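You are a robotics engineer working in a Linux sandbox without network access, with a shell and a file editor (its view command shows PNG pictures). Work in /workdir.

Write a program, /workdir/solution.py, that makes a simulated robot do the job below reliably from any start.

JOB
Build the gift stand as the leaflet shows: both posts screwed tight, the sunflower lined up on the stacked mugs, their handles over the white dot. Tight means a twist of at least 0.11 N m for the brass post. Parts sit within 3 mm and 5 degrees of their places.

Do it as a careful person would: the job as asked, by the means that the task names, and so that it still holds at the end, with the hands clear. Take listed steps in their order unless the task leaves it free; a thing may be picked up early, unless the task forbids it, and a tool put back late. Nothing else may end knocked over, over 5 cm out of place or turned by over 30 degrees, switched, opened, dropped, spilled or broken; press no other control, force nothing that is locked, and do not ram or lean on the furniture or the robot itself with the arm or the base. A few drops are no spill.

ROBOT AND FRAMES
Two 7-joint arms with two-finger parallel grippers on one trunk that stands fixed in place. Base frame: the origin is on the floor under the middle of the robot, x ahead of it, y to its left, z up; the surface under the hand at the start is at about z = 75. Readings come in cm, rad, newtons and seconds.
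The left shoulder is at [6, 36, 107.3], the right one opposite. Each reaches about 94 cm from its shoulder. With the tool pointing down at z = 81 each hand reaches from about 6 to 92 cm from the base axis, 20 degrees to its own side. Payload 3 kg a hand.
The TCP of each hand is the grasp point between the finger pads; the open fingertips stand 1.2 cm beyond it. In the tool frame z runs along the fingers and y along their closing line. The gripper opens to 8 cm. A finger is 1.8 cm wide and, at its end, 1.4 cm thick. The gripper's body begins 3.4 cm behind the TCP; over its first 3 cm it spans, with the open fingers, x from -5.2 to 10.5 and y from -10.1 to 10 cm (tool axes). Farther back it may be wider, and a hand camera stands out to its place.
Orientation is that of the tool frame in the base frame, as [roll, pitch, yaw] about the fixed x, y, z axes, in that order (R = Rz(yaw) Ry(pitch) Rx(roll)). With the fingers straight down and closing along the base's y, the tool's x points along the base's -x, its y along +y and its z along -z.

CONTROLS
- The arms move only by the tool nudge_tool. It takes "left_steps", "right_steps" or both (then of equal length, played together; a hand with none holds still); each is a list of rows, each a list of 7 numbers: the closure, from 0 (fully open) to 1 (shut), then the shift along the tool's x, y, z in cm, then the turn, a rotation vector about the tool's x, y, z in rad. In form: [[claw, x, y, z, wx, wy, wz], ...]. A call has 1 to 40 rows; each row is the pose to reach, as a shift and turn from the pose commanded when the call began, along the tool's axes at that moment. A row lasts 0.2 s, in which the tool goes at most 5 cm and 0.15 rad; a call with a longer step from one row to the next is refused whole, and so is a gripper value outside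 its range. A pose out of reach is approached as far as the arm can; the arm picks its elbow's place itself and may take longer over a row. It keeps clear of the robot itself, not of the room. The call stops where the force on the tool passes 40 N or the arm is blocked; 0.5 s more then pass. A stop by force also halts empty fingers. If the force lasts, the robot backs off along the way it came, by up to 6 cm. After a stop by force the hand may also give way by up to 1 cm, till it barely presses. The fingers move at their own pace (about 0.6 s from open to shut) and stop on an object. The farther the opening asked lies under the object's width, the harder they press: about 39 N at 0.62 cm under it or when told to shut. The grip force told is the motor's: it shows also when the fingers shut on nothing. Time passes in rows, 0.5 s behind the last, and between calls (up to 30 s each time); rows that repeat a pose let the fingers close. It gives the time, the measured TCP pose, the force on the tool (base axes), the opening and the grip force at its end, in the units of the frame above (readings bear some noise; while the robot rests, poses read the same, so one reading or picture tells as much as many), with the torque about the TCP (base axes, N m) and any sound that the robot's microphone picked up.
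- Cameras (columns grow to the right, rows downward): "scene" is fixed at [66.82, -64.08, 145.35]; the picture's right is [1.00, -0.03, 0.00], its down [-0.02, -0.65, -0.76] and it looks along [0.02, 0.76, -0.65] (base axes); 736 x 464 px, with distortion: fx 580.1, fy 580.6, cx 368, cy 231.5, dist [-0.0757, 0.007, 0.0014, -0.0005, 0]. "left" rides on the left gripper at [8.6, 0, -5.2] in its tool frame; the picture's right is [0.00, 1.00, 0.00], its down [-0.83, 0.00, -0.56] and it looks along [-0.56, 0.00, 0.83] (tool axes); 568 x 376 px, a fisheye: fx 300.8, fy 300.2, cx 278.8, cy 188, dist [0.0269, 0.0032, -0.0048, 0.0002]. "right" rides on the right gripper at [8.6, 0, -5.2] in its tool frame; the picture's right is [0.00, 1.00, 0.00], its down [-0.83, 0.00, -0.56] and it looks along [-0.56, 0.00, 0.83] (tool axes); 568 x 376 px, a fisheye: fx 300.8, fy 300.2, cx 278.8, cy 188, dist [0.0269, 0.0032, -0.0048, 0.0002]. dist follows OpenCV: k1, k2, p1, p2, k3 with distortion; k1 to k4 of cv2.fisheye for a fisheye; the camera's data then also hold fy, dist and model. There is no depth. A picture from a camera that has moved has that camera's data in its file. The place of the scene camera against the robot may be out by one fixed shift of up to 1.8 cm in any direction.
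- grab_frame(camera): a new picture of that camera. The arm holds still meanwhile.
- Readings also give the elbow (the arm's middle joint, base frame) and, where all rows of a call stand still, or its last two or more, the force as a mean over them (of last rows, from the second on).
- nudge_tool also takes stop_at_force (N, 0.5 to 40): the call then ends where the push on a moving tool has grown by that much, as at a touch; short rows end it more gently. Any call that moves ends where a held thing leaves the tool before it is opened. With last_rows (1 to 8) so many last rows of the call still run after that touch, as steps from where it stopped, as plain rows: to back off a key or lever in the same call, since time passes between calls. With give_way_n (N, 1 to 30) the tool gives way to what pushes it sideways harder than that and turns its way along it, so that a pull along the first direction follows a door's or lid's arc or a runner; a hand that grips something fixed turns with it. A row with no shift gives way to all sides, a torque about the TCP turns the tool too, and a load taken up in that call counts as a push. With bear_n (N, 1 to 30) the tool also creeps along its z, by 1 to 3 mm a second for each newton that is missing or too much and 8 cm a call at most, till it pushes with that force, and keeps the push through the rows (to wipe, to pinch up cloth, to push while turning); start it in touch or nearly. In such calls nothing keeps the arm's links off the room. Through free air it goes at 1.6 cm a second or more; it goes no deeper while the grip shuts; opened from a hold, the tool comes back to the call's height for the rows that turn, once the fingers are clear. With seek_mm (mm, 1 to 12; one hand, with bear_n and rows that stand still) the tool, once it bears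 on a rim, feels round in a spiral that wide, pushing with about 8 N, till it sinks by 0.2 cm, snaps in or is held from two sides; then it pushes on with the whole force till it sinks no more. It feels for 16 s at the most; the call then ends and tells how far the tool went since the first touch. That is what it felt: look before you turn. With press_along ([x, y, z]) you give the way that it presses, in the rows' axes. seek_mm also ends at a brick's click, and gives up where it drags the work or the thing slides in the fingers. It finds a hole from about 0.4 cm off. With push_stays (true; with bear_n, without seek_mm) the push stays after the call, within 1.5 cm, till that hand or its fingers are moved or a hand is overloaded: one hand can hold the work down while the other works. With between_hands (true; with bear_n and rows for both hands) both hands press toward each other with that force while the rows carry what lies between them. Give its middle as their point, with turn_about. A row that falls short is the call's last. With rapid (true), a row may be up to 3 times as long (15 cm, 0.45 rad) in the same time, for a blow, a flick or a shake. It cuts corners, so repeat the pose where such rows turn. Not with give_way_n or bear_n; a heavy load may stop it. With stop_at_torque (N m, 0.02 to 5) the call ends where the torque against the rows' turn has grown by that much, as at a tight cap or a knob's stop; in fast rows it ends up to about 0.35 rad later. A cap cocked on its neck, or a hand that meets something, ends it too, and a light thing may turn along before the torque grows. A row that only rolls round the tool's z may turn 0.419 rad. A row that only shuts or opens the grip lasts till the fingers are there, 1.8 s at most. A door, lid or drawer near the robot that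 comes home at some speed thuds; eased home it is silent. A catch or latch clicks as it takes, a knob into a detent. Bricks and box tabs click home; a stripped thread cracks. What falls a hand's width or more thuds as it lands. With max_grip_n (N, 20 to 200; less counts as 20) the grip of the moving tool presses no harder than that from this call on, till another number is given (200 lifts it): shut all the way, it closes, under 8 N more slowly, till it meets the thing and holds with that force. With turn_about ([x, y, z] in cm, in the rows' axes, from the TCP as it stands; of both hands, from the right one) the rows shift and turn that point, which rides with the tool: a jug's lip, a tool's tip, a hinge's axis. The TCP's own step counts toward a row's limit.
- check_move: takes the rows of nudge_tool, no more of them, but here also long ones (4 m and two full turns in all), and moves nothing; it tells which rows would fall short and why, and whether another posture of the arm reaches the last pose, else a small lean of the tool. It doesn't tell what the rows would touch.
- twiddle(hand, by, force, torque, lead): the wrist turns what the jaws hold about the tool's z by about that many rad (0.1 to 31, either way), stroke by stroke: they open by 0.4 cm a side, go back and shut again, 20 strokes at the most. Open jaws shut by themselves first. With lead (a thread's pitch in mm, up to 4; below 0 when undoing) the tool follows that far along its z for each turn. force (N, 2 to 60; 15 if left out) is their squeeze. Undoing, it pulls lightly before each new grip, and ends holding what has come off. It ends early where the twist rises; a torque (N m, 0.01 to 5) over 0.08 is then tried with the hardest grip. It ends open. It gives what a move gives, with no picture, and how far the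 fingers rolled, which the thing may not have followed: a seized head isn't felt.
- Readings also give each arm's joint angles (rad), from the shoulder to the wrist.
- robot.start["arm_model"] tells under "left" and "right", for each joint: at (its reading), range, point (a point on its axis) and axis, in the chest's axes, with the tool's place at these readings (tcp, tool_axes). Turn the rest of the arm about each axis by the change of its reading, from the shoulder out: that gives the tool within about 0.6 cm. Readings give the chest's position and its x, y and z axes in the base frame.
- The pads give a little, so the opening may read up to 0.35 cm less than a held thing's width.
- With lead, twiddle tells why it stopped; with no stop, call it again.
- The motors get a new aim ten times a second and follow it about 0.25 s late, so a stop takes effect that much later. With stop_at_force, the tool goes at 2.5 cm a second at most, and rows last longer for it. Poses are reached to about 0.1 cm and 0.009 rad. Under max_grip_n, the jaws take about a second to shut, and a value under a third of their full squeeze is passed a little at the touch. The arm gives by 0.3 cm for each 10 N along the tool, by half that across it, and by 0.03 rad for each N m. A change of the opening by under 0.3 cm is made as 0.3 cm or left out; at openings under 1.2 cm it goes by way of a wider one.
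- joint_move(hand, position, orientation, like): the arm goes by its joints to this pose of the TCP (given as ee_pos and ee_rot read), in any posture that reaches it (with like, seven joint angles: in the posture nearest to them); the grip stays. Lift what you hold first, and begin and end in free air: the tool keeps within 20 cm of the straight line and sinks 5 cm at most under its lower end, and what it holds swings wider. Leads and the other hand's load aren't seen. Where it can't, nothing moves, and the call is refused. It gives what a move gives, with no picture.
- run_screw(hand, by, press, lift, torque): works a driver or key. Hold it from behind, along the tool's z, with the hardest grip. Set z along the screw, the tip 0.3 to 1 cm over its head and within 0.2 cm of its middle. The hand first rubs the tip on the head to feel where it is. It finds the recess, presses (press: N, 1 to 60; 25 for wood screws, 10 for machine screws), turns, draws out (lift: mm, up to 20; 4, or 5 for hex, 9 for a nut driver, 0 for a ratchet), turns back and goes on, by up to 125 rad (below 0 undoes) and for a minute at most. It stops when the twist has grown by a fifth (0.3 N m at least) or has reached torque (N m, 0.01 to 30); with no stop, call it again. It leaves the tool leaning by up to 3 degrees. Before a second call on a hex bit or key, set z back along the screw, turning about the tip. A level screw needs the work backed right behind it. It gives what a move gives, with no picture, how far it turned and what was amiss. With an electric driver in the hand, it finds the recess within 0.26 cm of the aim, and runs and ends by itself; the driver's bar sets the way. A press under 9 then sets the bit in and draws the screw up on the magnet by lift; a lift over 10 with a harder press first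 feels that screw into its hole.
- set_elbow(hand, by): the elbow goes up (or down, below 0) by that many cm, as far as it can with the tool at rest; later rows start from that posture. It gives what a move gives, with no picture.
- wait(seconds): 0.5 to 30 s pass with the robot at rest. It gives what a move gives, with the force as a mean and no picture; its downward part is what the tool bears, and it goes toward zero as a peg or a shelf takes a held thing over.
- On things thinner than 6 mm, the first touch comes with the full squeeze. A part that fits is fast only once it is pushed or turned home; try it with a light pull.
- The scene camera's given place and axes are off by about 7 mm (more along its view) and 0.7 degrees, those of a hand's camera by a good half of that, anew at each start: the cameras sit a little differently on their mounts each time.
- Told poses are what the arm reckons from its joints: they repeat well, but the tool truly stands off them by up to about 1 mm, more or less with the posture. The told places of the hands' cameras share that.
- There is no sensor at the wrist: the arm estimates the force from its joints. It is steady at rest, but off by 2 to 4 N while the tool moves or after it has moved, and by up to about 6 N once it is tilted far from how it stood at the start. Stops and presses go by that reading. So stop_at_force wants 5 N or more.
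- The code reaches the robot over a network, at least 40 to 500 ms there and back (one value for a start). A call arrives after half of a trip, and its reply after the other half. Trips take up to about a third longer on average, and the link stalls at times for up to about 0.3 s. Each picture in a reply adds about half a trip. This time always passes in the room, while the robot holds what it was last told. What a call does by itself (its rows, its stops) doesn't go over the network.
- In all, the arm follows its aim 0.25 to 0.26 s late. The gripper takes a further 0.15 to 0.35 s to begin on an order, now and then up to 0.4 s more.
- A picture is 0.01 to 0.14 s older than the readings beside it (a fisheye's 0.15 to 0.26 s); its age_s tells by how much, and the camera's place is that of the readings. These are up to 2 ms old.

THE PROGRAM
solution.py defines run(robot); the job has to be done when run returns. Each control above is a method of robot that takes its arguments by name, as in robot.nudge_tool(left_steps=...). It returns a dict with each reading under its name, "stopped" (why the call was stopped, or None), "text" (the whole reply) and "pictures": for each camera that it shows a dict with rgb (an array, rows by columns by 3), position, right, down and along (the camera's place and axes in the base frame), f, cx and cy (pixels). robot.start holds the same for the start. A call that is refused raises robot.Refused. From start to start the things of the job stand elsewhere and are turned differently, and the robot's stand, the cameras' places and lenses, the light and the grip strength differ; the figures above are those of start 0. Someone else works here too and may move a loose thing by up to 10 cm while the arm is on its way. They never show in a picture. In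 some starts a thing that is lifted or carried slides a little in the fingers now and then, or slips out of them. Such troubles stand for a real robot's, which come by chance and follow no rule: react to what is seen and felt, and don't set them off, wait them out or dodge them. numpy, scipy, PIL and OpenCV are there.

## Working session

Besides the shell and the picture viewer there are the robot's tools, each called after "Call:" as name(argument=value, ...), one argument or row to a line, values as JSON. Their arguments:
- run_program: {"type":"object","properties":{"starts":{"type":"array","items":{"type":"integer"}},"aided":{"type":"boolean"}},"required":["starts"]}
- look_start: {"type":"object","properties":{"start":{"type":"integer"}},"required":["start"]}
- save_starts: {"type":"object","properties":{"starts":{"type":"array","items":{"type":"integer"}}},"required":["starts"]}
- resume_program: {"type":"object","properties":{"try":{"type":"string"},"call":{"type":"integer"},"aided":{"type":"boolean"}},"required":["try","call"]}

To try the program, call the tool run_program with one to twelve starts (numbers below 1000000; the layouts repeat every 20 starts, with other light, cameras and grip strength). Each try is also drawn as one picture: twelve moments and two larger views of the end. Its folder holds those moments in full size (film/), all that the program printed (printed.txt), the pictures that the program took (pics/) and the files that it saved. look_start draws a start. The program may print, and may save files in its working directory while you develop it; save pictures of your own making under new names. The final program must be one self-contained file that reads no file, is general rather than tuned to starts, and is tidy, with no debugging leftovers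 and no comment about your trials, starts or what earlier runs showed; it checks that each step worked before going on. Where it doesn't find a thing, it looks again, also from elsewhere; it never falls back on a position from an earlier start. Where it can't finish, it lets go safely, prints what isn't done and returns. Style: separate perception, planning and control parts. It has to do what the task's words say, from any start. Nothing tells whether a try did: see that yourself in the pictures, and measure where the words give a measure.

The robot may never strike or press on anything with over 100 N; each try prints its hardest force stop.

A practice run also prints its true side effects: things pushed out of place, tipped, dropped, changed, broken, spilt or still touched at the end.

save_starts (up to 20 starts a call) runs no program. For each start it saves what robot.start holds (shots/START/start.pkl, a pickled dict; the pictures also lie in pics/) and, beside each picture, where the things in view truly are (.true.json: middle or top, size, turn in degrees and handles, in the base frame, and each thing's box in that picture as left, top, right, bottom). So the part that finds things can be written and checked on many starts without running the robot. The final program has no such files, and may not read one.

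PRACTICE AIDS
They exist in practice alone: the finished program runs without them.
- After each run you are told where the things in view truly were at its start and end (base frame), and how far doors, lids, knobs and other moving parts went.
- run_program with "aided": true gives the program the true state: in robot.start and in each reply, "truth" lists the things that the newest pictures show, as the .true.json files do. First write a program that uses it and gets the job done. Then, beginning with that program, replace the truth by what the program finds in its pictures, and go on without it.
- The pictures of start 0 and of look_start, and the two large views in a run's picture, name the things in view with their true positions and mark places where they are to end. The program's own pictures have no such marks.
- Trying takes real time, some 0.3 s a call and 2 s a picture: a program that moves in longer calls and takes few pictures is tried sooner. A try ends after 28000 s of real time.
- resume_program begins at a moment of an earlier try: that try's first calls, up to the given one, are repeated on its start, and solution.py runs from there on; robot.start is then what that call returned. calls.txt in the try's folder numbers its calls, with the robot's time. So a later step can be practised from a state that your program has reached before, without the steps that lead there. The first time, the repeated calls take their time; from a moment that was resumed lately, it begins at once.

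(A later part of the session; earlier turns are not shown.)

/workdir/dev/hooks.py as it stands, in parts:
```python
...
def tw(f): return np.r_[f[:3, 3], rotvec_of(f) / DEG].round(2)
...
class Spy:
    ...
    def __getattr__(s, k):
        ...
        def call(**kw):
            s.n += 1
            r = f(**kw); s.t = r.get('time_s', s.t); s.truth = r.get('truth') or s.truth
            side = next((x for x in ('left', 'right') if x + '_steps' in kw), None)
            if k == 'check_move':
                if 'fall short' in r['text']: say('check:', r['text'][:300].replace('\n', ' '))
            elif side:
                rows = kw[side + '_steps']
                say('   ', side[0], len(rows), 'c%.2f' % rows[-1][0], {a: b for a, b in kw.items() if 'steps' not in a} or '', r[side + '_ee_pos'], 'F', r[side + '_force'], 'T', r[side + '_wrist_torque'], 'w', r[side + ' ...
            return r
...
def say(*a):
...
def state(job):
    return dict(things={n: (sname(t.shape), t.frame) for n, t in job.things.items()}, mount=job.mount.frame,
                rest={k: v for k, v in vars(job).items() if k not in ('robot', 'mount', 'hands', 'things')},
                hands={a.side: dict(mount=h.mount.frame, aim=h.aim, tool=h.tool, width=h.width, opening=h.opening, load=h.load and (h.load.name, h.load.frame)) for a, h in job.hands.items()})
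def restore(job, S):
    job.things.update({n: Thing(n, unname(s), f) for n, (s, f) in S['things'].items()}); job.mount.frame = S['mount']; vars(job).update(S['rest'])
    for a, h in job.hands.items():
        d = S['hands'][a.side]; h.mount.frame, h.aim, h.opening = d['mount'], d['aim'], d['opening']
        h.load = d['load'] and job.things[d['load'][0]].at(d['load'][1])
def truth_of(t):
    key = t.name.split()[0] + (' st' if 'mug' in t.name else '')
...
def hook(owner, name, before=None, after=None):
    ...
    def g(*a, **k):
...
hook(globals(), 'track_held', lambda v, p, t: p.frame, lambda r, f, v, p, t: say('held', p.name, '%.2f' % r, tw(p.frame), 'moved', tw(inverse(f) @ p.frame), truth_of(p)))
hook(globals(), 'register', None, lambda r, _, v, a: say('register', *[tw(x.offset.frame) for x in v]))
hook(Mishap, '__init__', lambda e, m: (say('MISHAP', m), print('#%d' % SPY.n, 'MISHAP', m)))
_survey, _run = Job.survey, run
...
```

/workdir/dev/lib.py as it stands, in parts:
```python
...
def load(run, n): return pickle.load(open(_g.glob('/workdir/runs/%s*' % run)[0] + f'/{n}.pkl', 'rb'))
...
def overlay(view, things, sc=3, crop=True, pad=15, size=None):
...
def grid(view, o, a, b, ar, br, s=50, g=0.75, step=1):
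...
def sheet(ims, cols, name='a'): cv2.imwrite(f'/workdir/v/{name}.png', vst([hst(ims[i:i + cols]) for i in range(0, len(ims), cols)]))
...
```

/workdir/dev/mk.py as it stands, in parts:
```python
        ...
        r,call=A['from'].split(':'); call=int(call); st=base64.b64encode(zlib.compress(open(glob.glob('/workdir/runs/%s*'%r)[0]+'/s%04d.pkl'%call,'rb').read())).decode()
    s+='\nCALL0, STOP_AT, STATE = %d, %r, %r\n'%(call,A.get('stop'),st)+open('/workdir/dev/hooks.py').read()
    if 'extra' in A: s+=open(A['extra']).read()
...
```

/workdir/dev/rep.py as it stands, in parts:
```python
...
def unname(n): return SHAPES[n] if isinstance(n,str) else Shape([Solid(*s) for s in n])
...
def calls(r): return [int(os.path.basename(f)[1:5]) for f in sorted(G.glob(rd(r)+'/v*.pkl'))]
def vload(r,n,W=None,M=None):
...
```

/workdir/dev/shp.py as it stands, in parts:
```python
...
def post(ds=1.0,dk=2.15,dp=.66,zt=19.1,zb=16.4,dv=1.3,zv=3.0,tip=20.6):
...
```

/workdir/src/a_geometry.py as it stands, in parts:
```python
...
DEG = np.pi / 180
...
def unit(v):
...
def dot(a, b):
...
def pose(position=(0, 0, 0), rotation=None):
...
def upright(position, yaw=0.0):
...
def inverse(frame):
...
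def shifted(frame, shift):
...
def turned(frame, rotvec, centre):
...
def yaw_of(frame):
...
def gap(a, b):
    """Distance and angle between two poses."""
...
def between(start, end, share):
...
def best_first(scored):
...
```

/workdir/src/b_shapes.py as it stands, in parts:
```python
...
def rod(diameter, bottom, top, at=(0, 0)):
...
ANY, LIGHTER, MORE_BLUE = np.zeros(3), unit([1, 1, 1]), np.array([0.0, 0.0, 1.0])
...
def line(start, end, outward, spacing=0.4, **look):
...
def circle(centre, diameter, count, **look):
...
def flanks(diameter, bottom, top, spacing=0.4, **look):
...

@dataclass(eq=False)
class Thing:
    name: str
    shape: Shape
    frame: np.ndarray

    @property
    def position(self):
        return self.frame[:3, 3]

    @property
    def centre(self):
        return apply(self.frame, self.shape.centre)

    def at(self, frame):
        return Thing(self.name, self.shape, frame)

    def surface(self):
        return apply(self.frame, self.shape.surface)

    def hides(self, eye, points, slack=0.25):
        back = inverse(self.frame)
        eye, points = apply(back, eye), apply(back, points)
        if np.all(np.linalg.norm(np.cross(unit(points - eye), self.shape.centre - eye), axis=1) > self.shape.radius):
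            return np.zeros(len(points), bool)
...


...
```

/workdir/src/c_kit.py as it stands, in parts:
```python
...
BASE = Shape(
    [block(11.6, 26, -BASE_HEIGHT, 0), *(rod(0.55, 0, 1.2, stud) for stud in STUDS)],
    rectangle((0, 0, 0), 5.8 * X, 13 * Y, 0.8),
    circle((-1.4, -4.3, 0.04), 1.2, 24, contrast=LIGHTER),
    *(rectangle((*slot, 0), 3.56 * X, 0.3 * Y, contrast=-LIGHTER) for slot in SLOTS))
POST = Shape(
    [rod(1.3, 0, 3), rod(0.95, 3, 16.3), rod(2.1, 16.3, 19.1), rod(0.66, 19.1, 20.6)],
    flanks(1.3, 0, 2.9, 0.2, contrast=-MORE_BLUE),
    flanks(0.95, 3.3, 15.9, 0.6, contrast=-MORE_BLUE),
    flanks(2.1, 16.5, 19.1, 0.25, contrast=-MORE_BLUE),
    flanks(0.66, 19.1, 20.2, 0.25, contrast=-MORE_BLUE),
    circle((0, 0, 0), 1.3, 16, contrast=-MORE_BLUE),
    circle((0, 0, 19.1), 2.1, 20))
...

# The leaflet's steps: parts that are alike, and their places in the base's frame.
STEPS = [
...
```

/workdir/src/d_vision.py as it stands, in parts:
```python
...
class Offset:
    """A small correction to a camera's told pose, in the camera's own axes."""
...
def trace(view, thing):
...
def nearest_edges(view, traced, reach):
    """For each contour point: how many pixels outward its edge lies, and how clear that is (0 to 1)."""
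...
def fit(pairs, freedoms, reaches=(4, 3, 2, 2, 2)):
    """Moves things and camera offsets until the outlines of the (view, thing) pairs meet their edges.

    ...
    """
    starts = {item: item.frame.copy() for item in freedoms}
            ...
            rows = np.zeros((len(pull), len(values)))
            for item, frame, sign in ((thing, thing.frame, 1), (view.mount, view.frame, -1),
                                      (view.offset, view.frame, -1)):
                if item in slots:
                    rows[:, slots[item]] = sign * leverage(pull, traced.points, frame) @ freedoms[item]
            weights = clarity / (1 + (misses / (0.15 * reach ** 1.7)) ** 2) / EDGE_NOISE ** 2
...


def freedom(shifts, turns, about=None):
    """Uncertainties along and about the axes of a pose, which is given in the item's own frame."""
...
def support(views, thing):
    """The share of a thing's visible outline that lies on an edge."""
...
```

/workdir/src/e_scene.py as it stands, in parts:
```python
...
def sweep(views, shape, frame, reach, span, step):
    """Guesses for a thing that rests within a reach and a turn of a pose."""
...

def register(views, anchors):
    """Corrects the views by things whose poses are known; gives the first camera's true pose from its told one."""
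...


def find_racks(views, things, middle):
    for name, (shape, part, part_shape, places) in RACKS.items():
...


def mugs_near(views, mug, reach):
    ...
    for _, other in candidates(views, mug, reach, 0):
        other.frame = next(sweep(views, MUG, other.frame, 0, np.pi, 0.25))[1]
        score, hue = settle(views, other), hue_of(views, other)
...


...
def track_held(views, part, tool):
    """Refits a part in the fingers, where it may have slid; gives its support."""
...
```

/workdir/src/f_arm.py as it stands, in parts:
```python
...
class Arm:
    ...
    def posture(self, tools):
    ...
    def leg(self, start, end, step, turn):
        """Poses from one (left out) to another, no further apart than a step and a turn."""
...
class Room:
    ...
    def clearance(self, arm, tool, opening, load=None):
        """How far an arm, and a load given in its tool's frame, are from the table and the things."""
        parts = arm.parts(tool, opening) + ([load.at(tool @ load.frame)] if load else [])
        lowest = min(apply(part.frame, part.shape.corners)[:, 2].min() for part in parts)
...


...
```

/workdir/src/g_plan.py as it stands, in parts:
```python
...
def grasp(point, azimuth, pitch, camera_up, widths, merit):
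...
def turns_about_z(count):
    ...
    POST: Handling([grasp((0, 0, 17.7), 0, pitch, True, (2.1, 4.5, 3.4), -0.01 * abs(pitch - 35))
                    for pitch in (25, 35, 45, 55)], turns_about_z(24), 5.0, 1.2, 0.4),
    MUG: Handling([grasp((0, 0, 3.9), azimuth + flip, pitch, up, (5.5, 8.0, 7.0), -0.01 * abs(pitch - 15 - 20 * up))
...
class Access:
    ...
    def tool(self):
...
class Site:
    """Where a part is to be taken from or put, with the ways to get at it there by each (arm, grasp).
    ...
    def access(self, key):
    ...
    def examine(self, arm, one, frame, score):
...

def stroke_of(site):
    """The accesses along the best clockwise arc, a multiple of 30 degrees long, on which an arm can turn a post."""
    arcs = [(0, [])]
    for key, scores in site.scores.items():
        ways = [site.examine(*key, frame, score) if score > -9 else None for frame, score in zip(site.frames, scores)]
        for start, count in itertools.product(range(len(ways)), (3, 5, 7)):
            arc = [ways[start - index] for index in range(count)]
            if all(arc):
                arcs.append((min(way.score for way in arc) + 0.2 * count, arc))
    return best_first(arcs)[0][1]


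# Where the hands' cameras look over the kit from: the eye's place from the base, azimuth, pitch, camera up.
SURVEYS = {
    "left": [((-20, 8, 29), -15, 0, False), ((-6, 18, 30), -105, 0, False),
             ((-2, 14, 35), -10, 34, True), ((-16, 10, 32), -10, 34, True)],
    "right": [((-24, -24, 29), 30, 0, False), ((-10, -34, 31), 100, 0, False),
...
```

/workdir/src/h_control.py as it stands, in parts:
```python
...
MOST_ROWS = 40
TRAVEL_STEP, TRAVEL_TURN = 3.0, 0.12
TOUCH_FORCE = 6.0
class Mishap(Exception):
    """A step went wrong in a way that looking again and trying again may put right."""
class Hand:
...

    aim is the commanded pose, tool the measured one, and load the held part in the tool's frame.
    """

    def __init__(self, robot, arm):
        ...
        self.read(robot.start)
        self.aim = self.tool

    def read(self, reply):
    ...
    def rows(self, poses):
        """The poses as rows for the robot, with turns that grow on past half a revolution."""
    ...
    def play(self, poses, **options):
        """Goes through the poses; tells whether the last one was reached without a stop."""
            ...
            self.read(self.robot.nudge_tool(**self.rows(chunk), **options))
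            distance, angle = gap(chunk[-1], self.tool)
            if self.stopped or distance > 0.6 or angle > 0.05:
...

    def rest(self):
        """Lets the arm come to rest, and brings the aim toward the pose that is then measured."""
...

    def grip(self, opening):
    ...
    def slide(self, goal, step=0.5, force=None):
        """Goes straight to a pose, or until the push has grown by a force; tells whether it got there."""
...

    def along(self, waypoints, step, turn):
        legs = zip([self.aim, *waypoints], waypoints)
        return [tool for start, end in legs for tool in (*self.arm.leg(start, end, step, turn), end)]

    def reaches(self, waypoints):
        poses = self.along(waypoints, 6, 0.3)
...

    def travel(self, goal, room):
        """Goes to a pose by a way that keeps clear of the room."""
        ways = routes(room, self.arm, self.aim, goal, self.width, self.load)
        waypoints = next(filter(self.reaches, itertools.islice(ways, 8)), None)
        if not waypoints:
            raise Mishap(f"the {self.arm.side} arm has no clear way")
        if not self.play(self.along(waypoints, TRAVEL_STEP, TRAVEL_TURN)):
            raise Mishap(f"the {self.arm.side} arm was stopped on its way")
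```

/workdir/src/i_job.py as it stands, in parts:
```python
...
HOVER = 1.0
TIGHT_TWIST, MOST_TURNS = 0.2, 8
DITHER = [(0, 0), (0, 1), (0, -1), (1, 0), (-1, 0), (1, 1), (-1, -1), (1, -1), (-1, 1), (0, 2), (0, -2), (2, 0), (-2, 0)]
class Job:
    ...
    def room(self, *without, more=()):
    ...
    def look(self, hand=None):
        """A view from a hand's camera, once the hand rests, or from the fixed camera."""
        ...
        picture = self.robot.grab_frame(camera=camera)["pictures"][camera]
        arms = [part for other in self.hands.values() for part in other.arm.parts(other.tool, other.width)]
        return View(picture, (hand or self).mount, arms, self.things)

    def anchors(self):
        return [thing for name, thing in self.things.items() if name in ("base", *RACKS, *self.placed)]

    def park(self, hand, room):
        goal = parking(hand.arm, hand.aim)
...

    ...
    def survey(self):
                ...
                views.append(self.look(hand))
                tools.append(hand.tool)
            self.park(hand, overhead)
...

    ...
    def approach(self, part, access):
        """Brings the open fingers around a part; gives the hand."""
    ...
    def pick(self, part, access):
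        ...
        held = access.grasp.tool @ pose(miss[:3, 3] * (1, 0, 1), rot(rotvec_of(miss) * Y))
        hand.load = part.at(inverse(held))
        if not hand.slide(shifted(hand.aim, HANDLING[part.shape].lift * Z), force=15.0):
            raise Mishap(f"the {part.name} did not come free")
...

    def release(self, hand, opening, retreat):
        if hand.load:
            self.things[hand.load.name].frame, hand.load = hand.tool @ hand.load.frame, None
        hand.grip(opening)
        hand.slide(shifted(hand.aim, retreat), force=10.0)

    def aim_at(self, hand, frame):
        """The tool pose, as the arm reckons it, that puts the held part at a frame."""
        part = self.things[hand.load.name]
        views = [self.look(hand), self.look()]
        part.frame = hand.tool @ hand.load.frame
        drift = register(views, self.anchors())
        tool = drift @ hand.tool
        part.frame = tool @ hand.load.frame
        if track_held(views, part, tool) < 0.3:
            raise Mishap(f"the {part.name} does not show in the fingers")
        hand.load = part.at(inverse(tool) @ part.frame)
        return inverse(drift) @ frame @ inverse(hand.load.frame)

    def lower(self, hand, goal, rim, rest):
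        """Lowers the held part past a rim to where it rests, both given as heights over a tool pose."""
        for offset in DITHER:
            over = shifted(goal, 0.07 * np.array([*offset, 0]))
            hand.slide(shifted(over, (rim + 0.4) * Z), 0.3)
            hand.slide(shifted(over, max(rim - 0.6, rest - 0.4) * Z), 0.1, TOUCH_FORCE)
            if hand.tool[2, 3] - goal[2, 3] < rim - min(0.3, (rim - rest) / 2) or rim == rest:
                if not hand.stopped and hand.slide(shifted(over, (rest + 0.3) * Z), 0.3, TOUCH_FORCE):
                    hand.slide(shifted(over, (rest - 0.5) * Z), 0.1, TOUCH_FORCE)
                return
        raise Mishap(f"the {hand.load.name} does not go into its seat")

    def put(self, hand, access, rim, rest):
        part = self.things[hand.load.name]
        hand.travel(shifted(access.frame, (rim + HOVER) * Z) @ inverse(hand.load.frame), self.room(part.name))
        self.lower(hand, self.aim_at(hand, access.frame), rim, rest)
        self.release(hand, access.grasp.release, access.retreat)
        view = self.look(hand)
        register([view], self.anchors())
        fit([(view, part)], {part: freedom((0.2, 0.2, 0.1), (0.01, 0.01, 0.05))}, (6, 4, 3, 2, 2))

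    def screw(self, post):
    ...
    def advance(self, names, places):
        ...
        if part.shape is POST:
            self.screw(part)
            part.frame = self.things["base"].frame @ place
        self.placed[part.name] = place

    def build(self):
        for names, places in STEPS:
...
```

Call:
resume_program(
  try="017_start0",
  call=77,
  aided=true,
)

```text
start 0: the program ran to its end; ended at 141 s after 2 calls; force stops 0; side effects: none; picture: runs/018_start0/film.png
truly, at the start (base frame, cm): green stacking mug middle [78.1, 27.3, 77.5], turned 169.0 degrees; teal stacking mug middle [65.2, 9.7, 77.5], turned -80.0 degrees; blue stacking mug middle [89.7, 26.5, 77.5], turned 25.0 degrees; orange stacking mug middle [67.3, 23.1, 77.5], turned -113.0 degrees; bamboo bar middle [71.5, 3.5, 76.8], turned -90.0 degrees; sunflower coaster middle [63.2, 0.9, 78.9], turned 90.0 degrees; mocha spoon middle [64.9, -17.0, 80.6], turned -90.0 degrees; sunflower coaster middle [63.2, -2.4, 78.9], turned 90.0 degrees; mocha spoon middle [68.2, -17.0, 80.6], turned -90.0 degrees; sunflower coaster middle [63.2, -5.7, 78.9], turned 90.0 degrees; mocha spoon middle [71.5, -17.0, 80.6], turned -90.0 degrees; sunflower coaster middle [63.2, -8.9, 78.9], turned -90.0 degrees; mocha spoon middle [74.8, -17.0, 80.6], turned -90.0 degrees; brass post middle [81.8, -17.0, 85.7], turned -90.0 degrees; brass post middle [88.6, -17.0, 85.7], turned -90.0 degrees; cream tape roll middle [64.2, -30.7, 75.9], turned -90.0 degrees
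truly, at the end (base frame, cm): green stacking mug middle [78.1, 27.3, 77.5], turned 169.0 degrees; teal stacking mug middle [65.2, 9.7, 77.5], turned -80.0 degrees; blue stacking mug middle [89.7, 26.5, 77.5], turned 25.0 degrees; orange stacking mug middle [67.3, 23.1, 77.5], turned -113.0 degrees; bamboo bar middle [71.5, 3.5, 76.8], turned -90.0 degrees; sunflower coaster middle [63.2, 0.9, 78.9], turned 90.0 degrees; mocha spoon middle [64.9, -17.0, 80.6], turned -90.0 degrees; sunflower coaster middle [63.2, -2.4, 78.9], turned 90.0 degrees; mocha spoon middle [68.2, -17.0, 80.6], turned -90.0 degrees; sunflower coaster middle [63.2, -5.7, 78.9], turned 90.0 degrees; mocha spoon middle [71.5, -17.0, 80.6], turned -90.0 degrees; sunflower coaster middle [63.2, -8.9, 78.9], turned -90.0 degrees; mocha spoon middle [74.8, -17.0, 80.6], turned -90.0 degrees; brass post middle [85.5, 8.1, 87.7], turned 131.0 degrees; brass post middle [88.6, -17.0, 85.7], turned -90.0 degrees; slate stand base middle [82.1, 3.0, 76.6], turned -88.0 degrees
time_s: 137.6
left_ee_pos: [85.34, 8.52, 95.2]
left_ee_rot: [-3.14, -0.784, -1.096]
left_force: [0.4, 0.0, 1.2]
left_mean force: [0.39, -0.06, 0.73]
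left_wrist_torque: [0.25, 0.05, 0.0]
left_grip_width: 3.43
left_grasp_force: 0.0
left_joint angles: [-0.469, 1.721, 1.698, 1.185, -1.41, 0.916, -3.648]
left_elbow: [37.7, 42.9, 103.6]
right_ee_pos: [46.09, -41.01, 106.28]
right_ee_rot: [-3.141, 0.004, -0.382]
right_force: [0.2, 1.6, 0.2]
right_mean force: [0.09, 1.55, 0.28]
right_wrist_torque: [-0.15, -0.03, 0.04]
right_grip_width: 3.45
right_grasp_force: 0.0
right_joint angles: [-0.511, -0.457, 0.365, 2.529, 0.182, 1.054, -3.033]
right_elbow: [1.31, -29.99, 139.12]
left joints allow a turn about the tool's z of: [0.0, -5.76]
chest position: [-0.0, 0.0, 107.3]
chest axes: [[1.0, 0.0, 0.0], [0.0, 1.0, 0.0], [0.0, 0.0, 1.0]]
[([85.5, 8.1, 87.7], 131.0, 0), ([88.6, -17.0, 85.7], -90.0, 0), ([82.1, 3.0, 76.6], -88.0, 0)]
time_s: 141.3
left_ee_pos: [85.22, 8.49, 95.22]
left_ee_rot: [3.133, -0.789, 0.488]
left_force: [-1.3, -1.0, 0.3]
left_wrist_torque: [-0.16, -0.26, 0.24]
left_grip_width: 3.43
left_grasp_force: 0.0
left_joint angles: [-0.166, 1.211, 1.117, 1.169, -1.868, 1.23, -1.553]
left_elbow: [37.68, 33.82, 115.1]
right_ee_pos: [46.09, -41.03, 106.28]
right_ee_rot: [-3.141, 0.004, -0.382]
right_force: [0.3, 1.5, 1.4]
right_wrist_torque: [-0.1, 0.03, 0.03]
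right_grip_width: 3.45
right_grasp_force: 0.0
right_joint angles: [-0.511, -0.457, 0.363, 2.529, 0.182, 1.054, -3.033]
right_elbow: [1.31, -29.99, 139.12]
left joints allow a turn about the tool's z of: [2.094, -3.665]
chest position: [-0.0, -0.01, 107.3]
chest axes: [[1.0, -0.0001, 0.0], [0.0001, 1.0, 0.0001], [0.0, -0.0001, 1.0]]
calls 2 time 141.3 cpu 1
```

```bash
cd /workdir && grep stopped runs/017_start0/log.txt | cut -c130-600; cat > dev/show.py <<'EOF'
# show.py run name[,name] call call ...   overlays with the state at the following save
from rep import *
r=sys.argv[1]; names=sys.argv[2].split(','); ims=[]
for n in map(int,sys.argv[3:]):
    v=vload(r,n); ts=[t for k,t in v.things.items() if any(x in k for x in names)]
    ims.append(overlay(v,ts,crop='all',size=(640,480)))
sheet(ims,min(3,len(ims)))
EOF
./py - <<'EOF'
from rep import *
v=vload('017',56); s=vload('017',57,v.things); p=v.things['post 1']; p.frame=v.tool@v.S['hands']['right']['load'][1]
register([v,s],[v.things['base']]); track_held([v,s],p,v.tool)
w=vload('017',47); u=vload('017',72)
sheet([overlay(v,[p],size=(560,560)),overlay(s,[p],crop='all',size=(300,560)),overlay(w,[w.things['post 1']],size=(400,560)),overlay(u,[u.things['post 1']],size=(400,560))],4)
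EOF
```

```text
ow 5 (right hand): the force on the tool changed by as much as was asked; the commanded pose now lies on the row's line, as far along as the tool got
```

View /workdir/v/a.png

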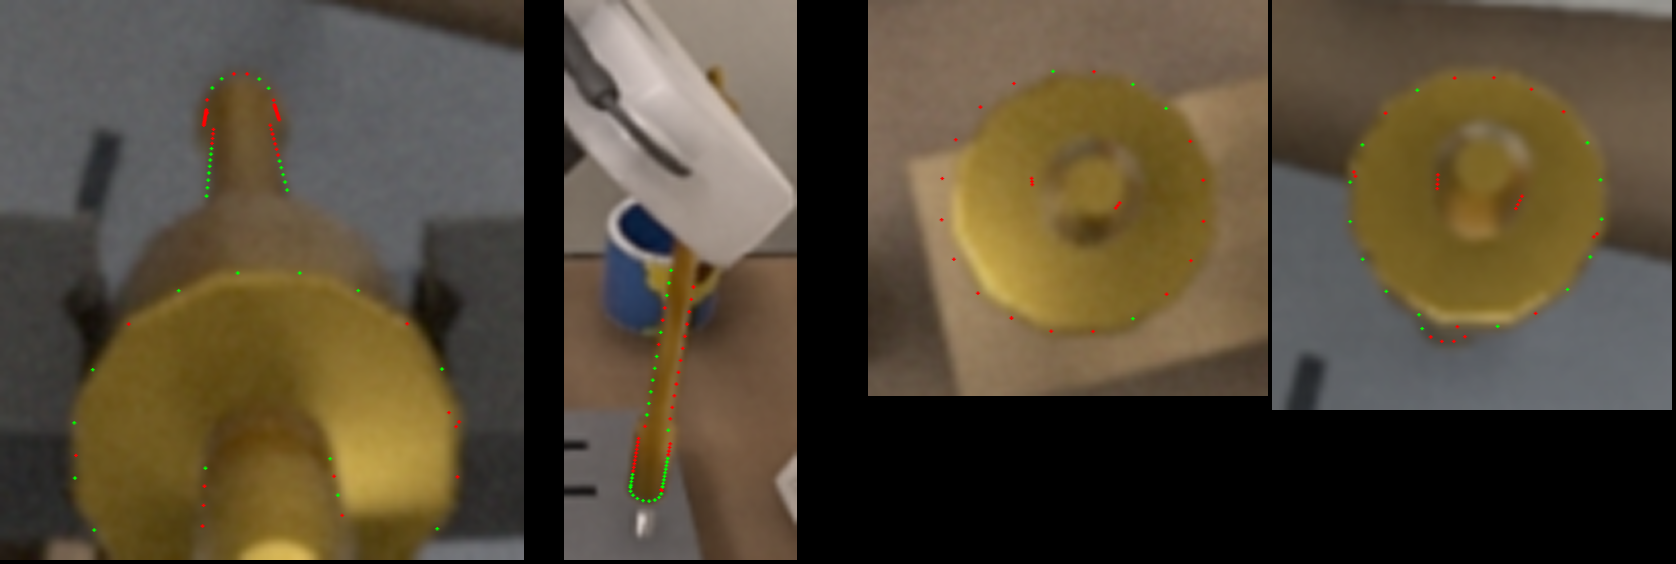

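```bash
cd /workdir && cat >> dev/rep.py <<'EOF'
def resid(pairs,key=lambda r:(round(float(r['radius']),2),round(float(r['centre'][2])//1.0),r['face'].any()),reach=3):
    D={}
    for v,t in pairs:
        tr=trace(v,t)
        if not len(tr.points): continue
        m,c=nearest_edges(v,tr,reach); sc=np.linalg.norm(tr.points-v.eye,axis=1)/v.lens[1]
        for i,mi,ci,s in zip(tr.rows,m,c,sc): D.setdefault(key(t.shape.outline[i]),[]).append((mi*s,ci,mi))
    for k in sorted(D):
        a=np.array(D[k]); g=a[a[:,1]>.3]
        print(k,len(a),'found %.2f'%(len(g)/len(a)),'med %.3f cm %.2f px'%(np.median(g[:,0]),np.median(g[:,2])) if len(g) else '',end=' | ')
    print()
EOF
./py - <<'EOF'
from rep import *
S=pickle.load(open('runs/016_start0/s0041.pkl','rb')); W={k:Thing(k,unname(s),f) for k,(s,f) in S['things'].items()}
M={'scene':Offset(S['mount']),**{k:Offset(S['hands'][k]['mount']) for k in ('left','right')}}
V=[vload('016',n,W,M) for n in calls('016')]
resid([(v,W[n]) for v in V[1:] for n in ('post 1','post 2')])
p=W['post 1'].position
ims=[grid(v,p,unit(np.cross(Z,v.eye-p)),Z,(-2,2),zr,60) for zr in ((3,9),(15,21)) for v in (V[0],V[5],V[6],V[7],V[8])]
v=vload('017',56); s=vload('017',57,v.things); q=np.array([85.4,8.65,79.25])
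ims+=[grid(x,q,unit(np.cross(Z,x.eye-q)),Z,(-2,2),(-2,4),60) for x in (s,v)]
sheet(ims,6)
EOF
```

```text
(0.0, 19, np.False_) 124 found 1.00 med 0.008 cm 0.06 px | (0.33, 19, np.False_) 38 found 0.92 med 0.002 cm 0.04 px | (0.33, 20, np.False_) 12 found 0.83 med 0.008 cm 0.12 px | (0.47, 3, np.False_) 21 found 0.71 med 0.352 cm 2.76 px | (0.47, 4, np.False_) 52 found 0.96 med 0.177 cm 1.41 px | (0.47, 5, np.False_) 52 found 1.00 med -0.016 cm -0.13 px | (0.47, 6, np.False_) 26 found 1.00 med -0.009 cm -0.05 px | (0.47, 7, np.False_) 52 found 0.98 med -0.021 cm -0.13 px | (0.47, 8, np.False_) 52 found 1.00 med -0.039 cm -0.31 px | (0.47, 9, np.False_) 26 found 0.96 med -0.040 cm -0.38 px | (0.47, 10, np.False_) 50 found 0.98 med -0.030 cm -0.31 px | (0.47, 11, np.False_) 22 found 0.95 med -0.040 cm -0.31 px | (0.47, 12, np.False_) 39 found 0.97 med -0.020 cm -0.18 px | (0.47, 13, np.False_) 34 found 0.97 med -0.053 cm -0.67 px | (0.47, 14, np.False_) 14 found 1.00 med 0.004 cm 0.04 px | (0.47, 15, np.False_) 16 found 1.00 med -0.064 cm -0.57 px | (1.05, 16, np.False_) 32 found 1.00 med -0.036 cm -0.39 px | (1.05, 17, np.False_) 64 found 1.00 med -0.020 cm -0.26 px | (1.05, 18, np.False_) 61 found 0.98 med 0.002 cm 0.03 px | 
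```

View /workdir/v/a.png

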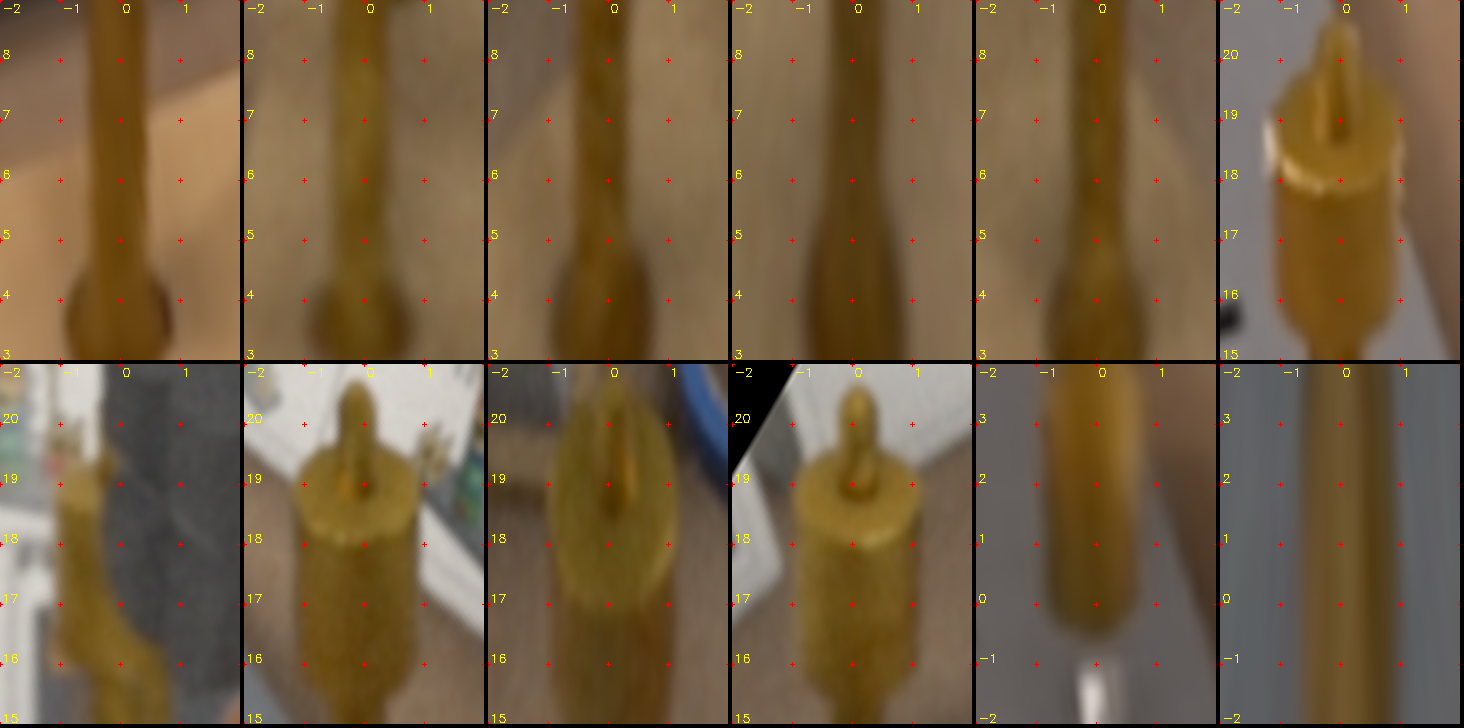

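```bash
cd /workdir && cat > dev/ed.py <<'EOF'
def sub(f,a,b):
    f='/workdir/src/'+f if '/' not in f else f
    s=open(f).read(); assert s.count(a)==1,(f,a[:60],s.count(a)); open(f,'w').write(s.replace(a,b))
def span(f,a,z,b):
    """replace from the start of a up to (not including) z; z=None: to the end"""
    f='/workdir/src/'+f if '/' not in f else f
    s=open(f).read(); assert s.count(a)==1,(f,a[:60],s.count(a)); i=s.index(a); j=len(s) if z is None else s.index(z,i+1)
    open(f,'w').write(s[:i]+b+s[j:])
EOF
./py - <<'EOF'
from ed import *
span('c_kit.py','    [rod(1.3, 0, 3), rod(0.95','    flanks(2.1, 16.5','''    [rod(1.55, 0, 3), rod(0.92, 3, 16.3), rod(2.1, 16.3, 19.1), rod(0.66, 19.1, 20.6)],
    flanks(1.55, 0, 2.9, 0.2, contrast=-MORE_BLUE),
    flanks(0.92, 3.3, 15.9, 0.6, contrast=-MORE_BLUE),
''')
sub('c_kit.py','circle((0, 0, 0), 1.3, 16','circle((0, 0, 0), 1.55, 16')
span('b_shapes.py','@dataclass(eq=False)\nclass Thing:','    @property\n    def position','''@dataclass(eq=False)
class Thing:
    """A named shape in a pose. With a carrier, such as a hand or the base, it rides along with that."""
    name: str
    shape: Shape
    local: np.ndarray
    carrier: object = None

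    @property
    def frame(self):
        return self.carrier.frame @ self.local if self.carrier else self.local

    @frame.setter
    def frame(self, frame):
        self.local = inverse(self.carrier.frame) @ frame if self.carrier else frame

    def ride(self, carrier):
        frame, self.carrier = self.frame, carrier
        self.frame = frame

''')
sub('d_vision.py','''            for item, frame, sign in ((thing, thing.frame, 1), (view.mount, view.frame, -1),
                                      (view.offset, view.frame, -1)):
                if item in slots:
''','''            for item, sign in ((thing, 1), (thing.carrier, 1), (view.mount, -1), (view.offset, -1)):
                if item in slots:
                    frame = item.frame if sign > 0 else view.frame
''')
span('e_scene.py','def register(','def find_racks','''def track_stand(views, base):
    """Refits the base with what is on it as the first view sees it, and brings the other views in line."""
    stand = [base, *(thing for thing in views[0].things.values() if thing.carrier is base)]
    loose = {base: freedom((0.3, 0.3, 0.05), (0.0005, 0.0005, 0.02)),
             **{view.offset: freedom(0.15, 0.001) for view in views[1:]}}
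    level = base.frame
    if support(views, base) < 0.4:
        base.frame = next(sweep(views, BASE, base.frame, 2.5, 0.2, 0.3))[1]
    fit([(view, thing) for view in views for thing in stand], loose, (5, 4, 3, 2, 2))
    base.frame = upright(base.position, yaw_of(base.frame))
    return support(views[:1], base)


''')
sub('e_scene.py','    level = base.frame\n','')
sub('g_plan.py','for pitch in (25, 35, 45, 55)], turns_about_z(24)','for pitch in (15, 25, 35, 45, 55)], turns_about_z(24)')
span('g_plan.py','def stroke_of','# Where the hands','''def stroke_of(site):
    """The accesses along the best clockwise arc, a multiple of 30 degrees long, on which an arm can turn a post."""
    arcs = [(0, [])]
    for (arm, one), scores in site.scores.items():
        rolls = arm.posture(site.frames @ one.tool).roll
        ways = [site.examine(arm, one, frame, score - one.merit) if score > -9 else None
                for frame, score in zip(site.frames, scores)]
        for start, count in itertools.product(range(len(ways)), (3, 5, 7)):
            indices = start - np.arange(count)
            arc, haste = [ways[index] for index in indices], np.abs(np.diff(rolls[indices])).max()
            if all(arc) and haste < 0.6:
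                arcs.append((min(way.score for way in arc) + 0.15 * count - haste, arc))
    return best_first(arcs)[0][1]


''')
sub('f_arm.py','''        """How far an arm, and a load given in its tool's frame, are from the table and the things."""
        parts = arm.parts(tool, opening) + ([load.at(tool @ load.frame)] if load else [])''','''        """How far an arm and the part that it carries are from the table and the things."""
        parts = arm.parts(tool, opening) + ([load.at(tool @ load.local)] if load else [])''')
sub('h_control.py',"aim is the commanded pose, tool the measured one, and load the held part in the tool's frame.","aim is the commanded pose, frame the measured one, and load the part that it holds.")
s=open('src/h_control.py').read().replace('self.tool','self.frame'); open('src/h_control.py','w').write(s)
span('h_control.py','            distance, angle = gap(chunk[-1]','    def rest(','''            self.aim = self.reached([self.aim, *chunk]) if self.stopped else chunk[-1]
            distance, angle = gap(self.aim, self.frame)
            if distance > 0.6 or angle > 0.05:
                self.aim = self.frame
                return False
            if self.stopped:
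                return False
        return True

    def reached(self, path):
        """The pose on a path that is nearest to the measured one, which is what a stop leaves commanded."""
        poses = [between(a, b, share) for a, b in zip(path, path[1:]) for share in np.linspace(0, 1, 11)]
        return min(poses, key=lambda tool: np.dot(gap(tool, self.frame), (1, 10)))

''')
span('h_control.py','    def reaches(','    def travel','''    def reaches(self, poses):
        reply = self.robot.check_move(**self.rows(poses[::-(len(poses) // MOST_ROWS + 1)][::-1]))
        return "fall short" not in reply["text"]

''')
sub('h_control.py','''        waypoints = next(filter(self.reaches, itertools.islice(ways, 8)), None)
        if not waypoints:''','''        paths = (self.along(waypoints) for waypoints in itertools.islice(ways, 8))
        path = next(filter(self.reaches, paths), None)
        if not path:''')
sub('h_control.py','self.play(self.along(waypoints, TRAVEL_STEP, TRAVEL_TURN))','self.play(path)')
sub('h_control.py','def along(self, waypoints, step, turn):','def along(self, waypoints):')
sub('h_control.py','self.arm.leg(start, end, step, turn)','self.arm.leg(start, end, TRAVEL_STEP, TRAVEL_TURN)')
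s=open('src/i_job.py').read().replace('hand.tool','hand.frame').replace('other.tool','other.frame'); open('src/i_job.py','w').write(s)
span('i_job.py','    def anchors(','    def park(','')
sub('i_job.py','''        hand.load = part.at(inverse(held))
''','''        hand.load, part.carrier, part.local = part, hand, inverse(held)
''')
span('i_job.py','    def release(','    # The leaflet','''    def release(self, hand, opening, retreat):
        if hand.load:
            hand.load.ride(None)
        hand.load = None
        hand.grip(opening)
        hand.slide(shifted(hand.aim, retreat), force=10.0)

    def lower(self, hand, goal, rim, rest):
        """Lowers the held part past a rim to where it rests, both given as heights over a tool pose."""
        heights = [rim + 0.4]
        while heights[-1] > rest - 0.5:
            heights.append(heights[-1] - (0.3 if rest + 0.6 < heights[-1] < rim - 0.4 else 0.1))
        for offset in DITHER:
            path = [shifted(goal, [*np.multiply(offset, 0.07), height]) for height in heights]
            hand.slide(path[0], 0.3)
            hand.play(path[1:], stop_at_force=TOUCH_FORCE)
            if hand.frame[2, 3] - goal[2, 3] < rest + 0.22:
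                return
        raise Mishap(f"the {hand.load.name} does not go into its seat")

    def put(self, hand, access, rim, rest):
        part, base = hand.load, self.things["base"]
        place = inverse(base.frame) @ access.frame
        hand.travel(shifted(access.frame, (rim + HOVER) * Z) @ inverse(part.local), self.room(part.name))
        views = [self.look(hand), self.look()]
        track_stand(views, base)
        if track_held(views, part, hand.frame) < 0.3:
            raise Mishap(f"the {part.name} does not show in the fingers")
        self.lower(hand, base.frame @ place @ inverse(part.local), rim, rest)
        self.release(hand, access.grasp.release, access.retreat)
        views = [self.look(hand), self.look()]
        track_stand(views, base)
        fit([(view, part) for view in views], {part: freedom((0.2, 0.2, 0.1), (0.01, 0.01, 0.05))}, (6, 4, 3, 2, 2))

    def screw(self, post):
        """Turns a post, stroke by stroke, until the fingers slip on it with more than the twist that is asked."""
        arc = stroke_of(Site(self.room(post.name), post, True, 0.1))
        hand = self.approach(post, arc[0])
        start, axis = hand.aim, (post.frame @ pose(17.7 * Z))[:3, 3]
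        turn = [turned(start, -Z * 5 * DEG * index, axis) for index in range(3 * len(arc) - 2)]
        while len(turn) > 7 and not hand.reaches(turn):
            turn = turn[:-6]
        tight = 0
        for _ in range(MOST_TURNS * 72 // (len(turn) - 1)):
            hand.grip(0.0)
            hand.play(turn[1:] + turn[-1:] * 2)
            held = hand.torque[2]
            hand.grip(arc[0].grasp.release)
            tight = tight + 1 if held - hand.torque[2] > TIGHT_TWIST else 0
            if tight == 2:
                return self.release(hand, arc[0].grasp.opening, arc[len(turn) // 3].retreat)
            hand.play(turn[-2::-1])
        self.release(hand, arc[0].grasp.opening, arc[0].retreat)
        raise Mishap(f"the {post.name} does not get tight")

''')
sub('i_job.py','''            self.screw(part)
            part.frame = self.things["base"].frame @ place
''','''            self.screw(part)
            track_stand([self.look(self.hands[way.put.arm]), self.look()], self.things["base"])
            part.frame = self.things["base"].frame @ place
        part.ride(self.things["base"])
''')
sub('i_job.py','''            track_stand([self.look(self.hands[way.put.arm]), self.look()], self.things["base"])
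''','')
sub('i_job.py','''                return self.release(hand, arc[0].grasp.opening, arc[len(turn) // 3].retreat)
''','''                self.release(hand, arc[0].grasp.opening, arc[len(turn) // 3].retreat)
                track_stand([self.look(hand), self.look()], self.things["base"])
                return
''')
H='/workdir/dev/hooks.py'
sub(H,"tool=h.tool,","tool=h.frame,")
sub(H,"load=h.load and (h.load.name, h.load.frame))","load=h.load and (h.load.name, h.load.local))")
sub(H,"mount=job.mount.frame,\n","mount=job.mount.frame, riding=[n for n, t in job.things.items() if isinstance(t.carrier, Thing)],\n")
sub(H,"        h.load = d['load'] and job.things[d['load'][0]].at(d['load'][1])\n","    for n in S.get('riding', []): job.things[n].ride(job.things['base'])\n")
sub(H,"hook(globals(), 'register', None, lambda r, _, v, a: say('register', *[tw(x.offset.frame) for x in v]))","hook(globals(), 'track_stand', None, lambda r, _, v, b: say('stand %.2f' % r, tw(b.frame), truth_of(b)))")
sub(H,"r['stopped'] or ''","(r['stopped'] or '').replace('the force on the tool changed by as much as was asked; the commanded pose now lies on the row\\'s line, as far along as the tool got', 'force')")
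sub(H,"hook(Mishap,","hook(Hand, 'play', None, lambda r, _, h, p, **k: r or h.stopped or say('SHORT', np.round(gap(p[-1], h.frame), 2), SPY.text))\nhook(Mishap,")
sub(H,"r = f(**kw);","r = f(**kw); s.text = [l for l in r.get('text', '').split('\\n') if not l.startswith(('left_', 'right_', 'chest', 'time')) or 'angles' in l];")
EOF
./py dev/mk.py from=016:41
```

```text
(no output)
```

Call:
resume_program(
  try="016_start0",
  call=41,
  aided=true,
)

```text
start 0: the program ran to its end; ended at 1087 s after 599 calls; force stops 0; side effects: none; picture: runs/019_start0/film.png
truly, at the start (base frame, cm): green stacking mug middle [78.1, 27.3, 77.5], turned 169.0 degrees; teal stacking mug middle [65.2, 9.7, 77.5], turned -80.0 degrees; blue stacking mug middle [89.7, 26.5, 77.5], turned 25.0 degrees; orange stacking mug middle [67.3, 23.1, 77.5], turned -113.0 degrees; bamboo bar middle [71.5, 3.5, 76.8], turned -90.0 degrees; sunflower coaster middle [63.2, 0.9, 78.9], turned 90.0 degrees; mocha spoon middle [64.9, -17.0, 80.6], turned -90.0 degrees; sunflower coaster middle [63.2, -2.4, 78.9], turned 90.0 degrees; mocha spoon middle [68.2, -17.0, 80.6], turned -90.0 degrees; sunflower coaster middle [63.2, -5.7, 78.9], turned 90.0 degrees; mocha spoon middle [71.5, -17.0, 80.6], turned -90.0 degrees; sunflower coaster middle [63.2, -8.9, 78.9], turned -90.0 degrees; mocha spoon middle [74.8, -17.0, 80.6], turned -90.0 degrees; brass post middle [81.8, -17.0, 85.7], turned -90.0 degrees; brass post middle [88.6, -17.0, 85.7], turned -90.0 degrees; cream tape roll middle [64.2, -30.7, 75.9], turned -90.0 degrees
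truly, at the end (base frame, cm): green stacking mug middle [80.6, 2.6, 79.0], turned -90.0 degrees; teal stacking mug middle [63.6, 15.4, 77.5], turned -82.0 degrees; blue stacking mug middle [89.7, 26.5, 77.5], turned 25.0 degrees; orange stacking mug middle [67.3, 23.1, 77.5], turned -113.0 degrees; bamboo bar middle [71.5, 3.5, 76.8], turned -90.0 degrees; sunflower coaster middle [63.2, 0.9, 78.9], turned 90.0 degrees; mocha spoon middle [64.9, -17.0, 80.6], turned -90.0 degrees; sunflower coaster middle [63.2, -2.4, 78.9], turned 90.0 degrees; mocha spoon middle [68.2, -17.0, 80.6], turned -90.0 degrees; sunflower coaster middle [63.2, -5.7, 78.9], turned 90.0 degrees; mocha spoon middle [71.5, -17.0, 80.6], turned -90.0 degrees; sunflower coaster middle [63.2, -8.9, 78.9], turned -90.0 degrees; mocha spoon middle [74.8, -17.0, 80.6], turned -90.0 degrees; brass post middle [85.6, 8.5, 87.3], turned -151.0 degrees; brass post middle [85.7, -1.5, 87.3], turned -61.0 degrees; slate stand base middle [82.0, 3.5, 76.6], turned -90.0 degrees
#640 MISHAP the teal mug is not where it was
^^
  File "solution.py", line 1479, in build
    self.advance([name for name in names if name not in self.placed],
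    ~~~~~~~~~~~~^^^^^^^^^^^^^^^^^^^^^^^^^^^^^^^^^^^^^^^^^^^^^^^^^^^^^
                 [place for place in places if not any(np.allclose(place, other) for other in taken)])
                 ^^^^^^^^^^^^^^^^^^^^^^^^^^^^^^^^^^^^^^^^^^^^^^^^^^^^^^^^^^^^^^^^^^^^^^^^^^^^^^^^^^^^^
  File "solution.py", line 1537, in g
    r = f(*a, **k)
  File "solution.py", line 1468, in advance
    self.put(self.pick(part, way.pick), way.put, handling.rim, handling.rest)
             ~~~~~~~~~^^^^^^^^^^^^^^^^
  File "solution.py", line 1371, in pick
    hand = self.approach(part, access)
  File "solution.py", line 1537, in g
    r = f(*a, **k)
  File "solution.py", line 1358, in approach
    raise Mishap(f"the {part.name} is not where it was")
<run_path>.Mishap: the teal mug is not where it was

calls 640 time 1086.6 cpu 26
```

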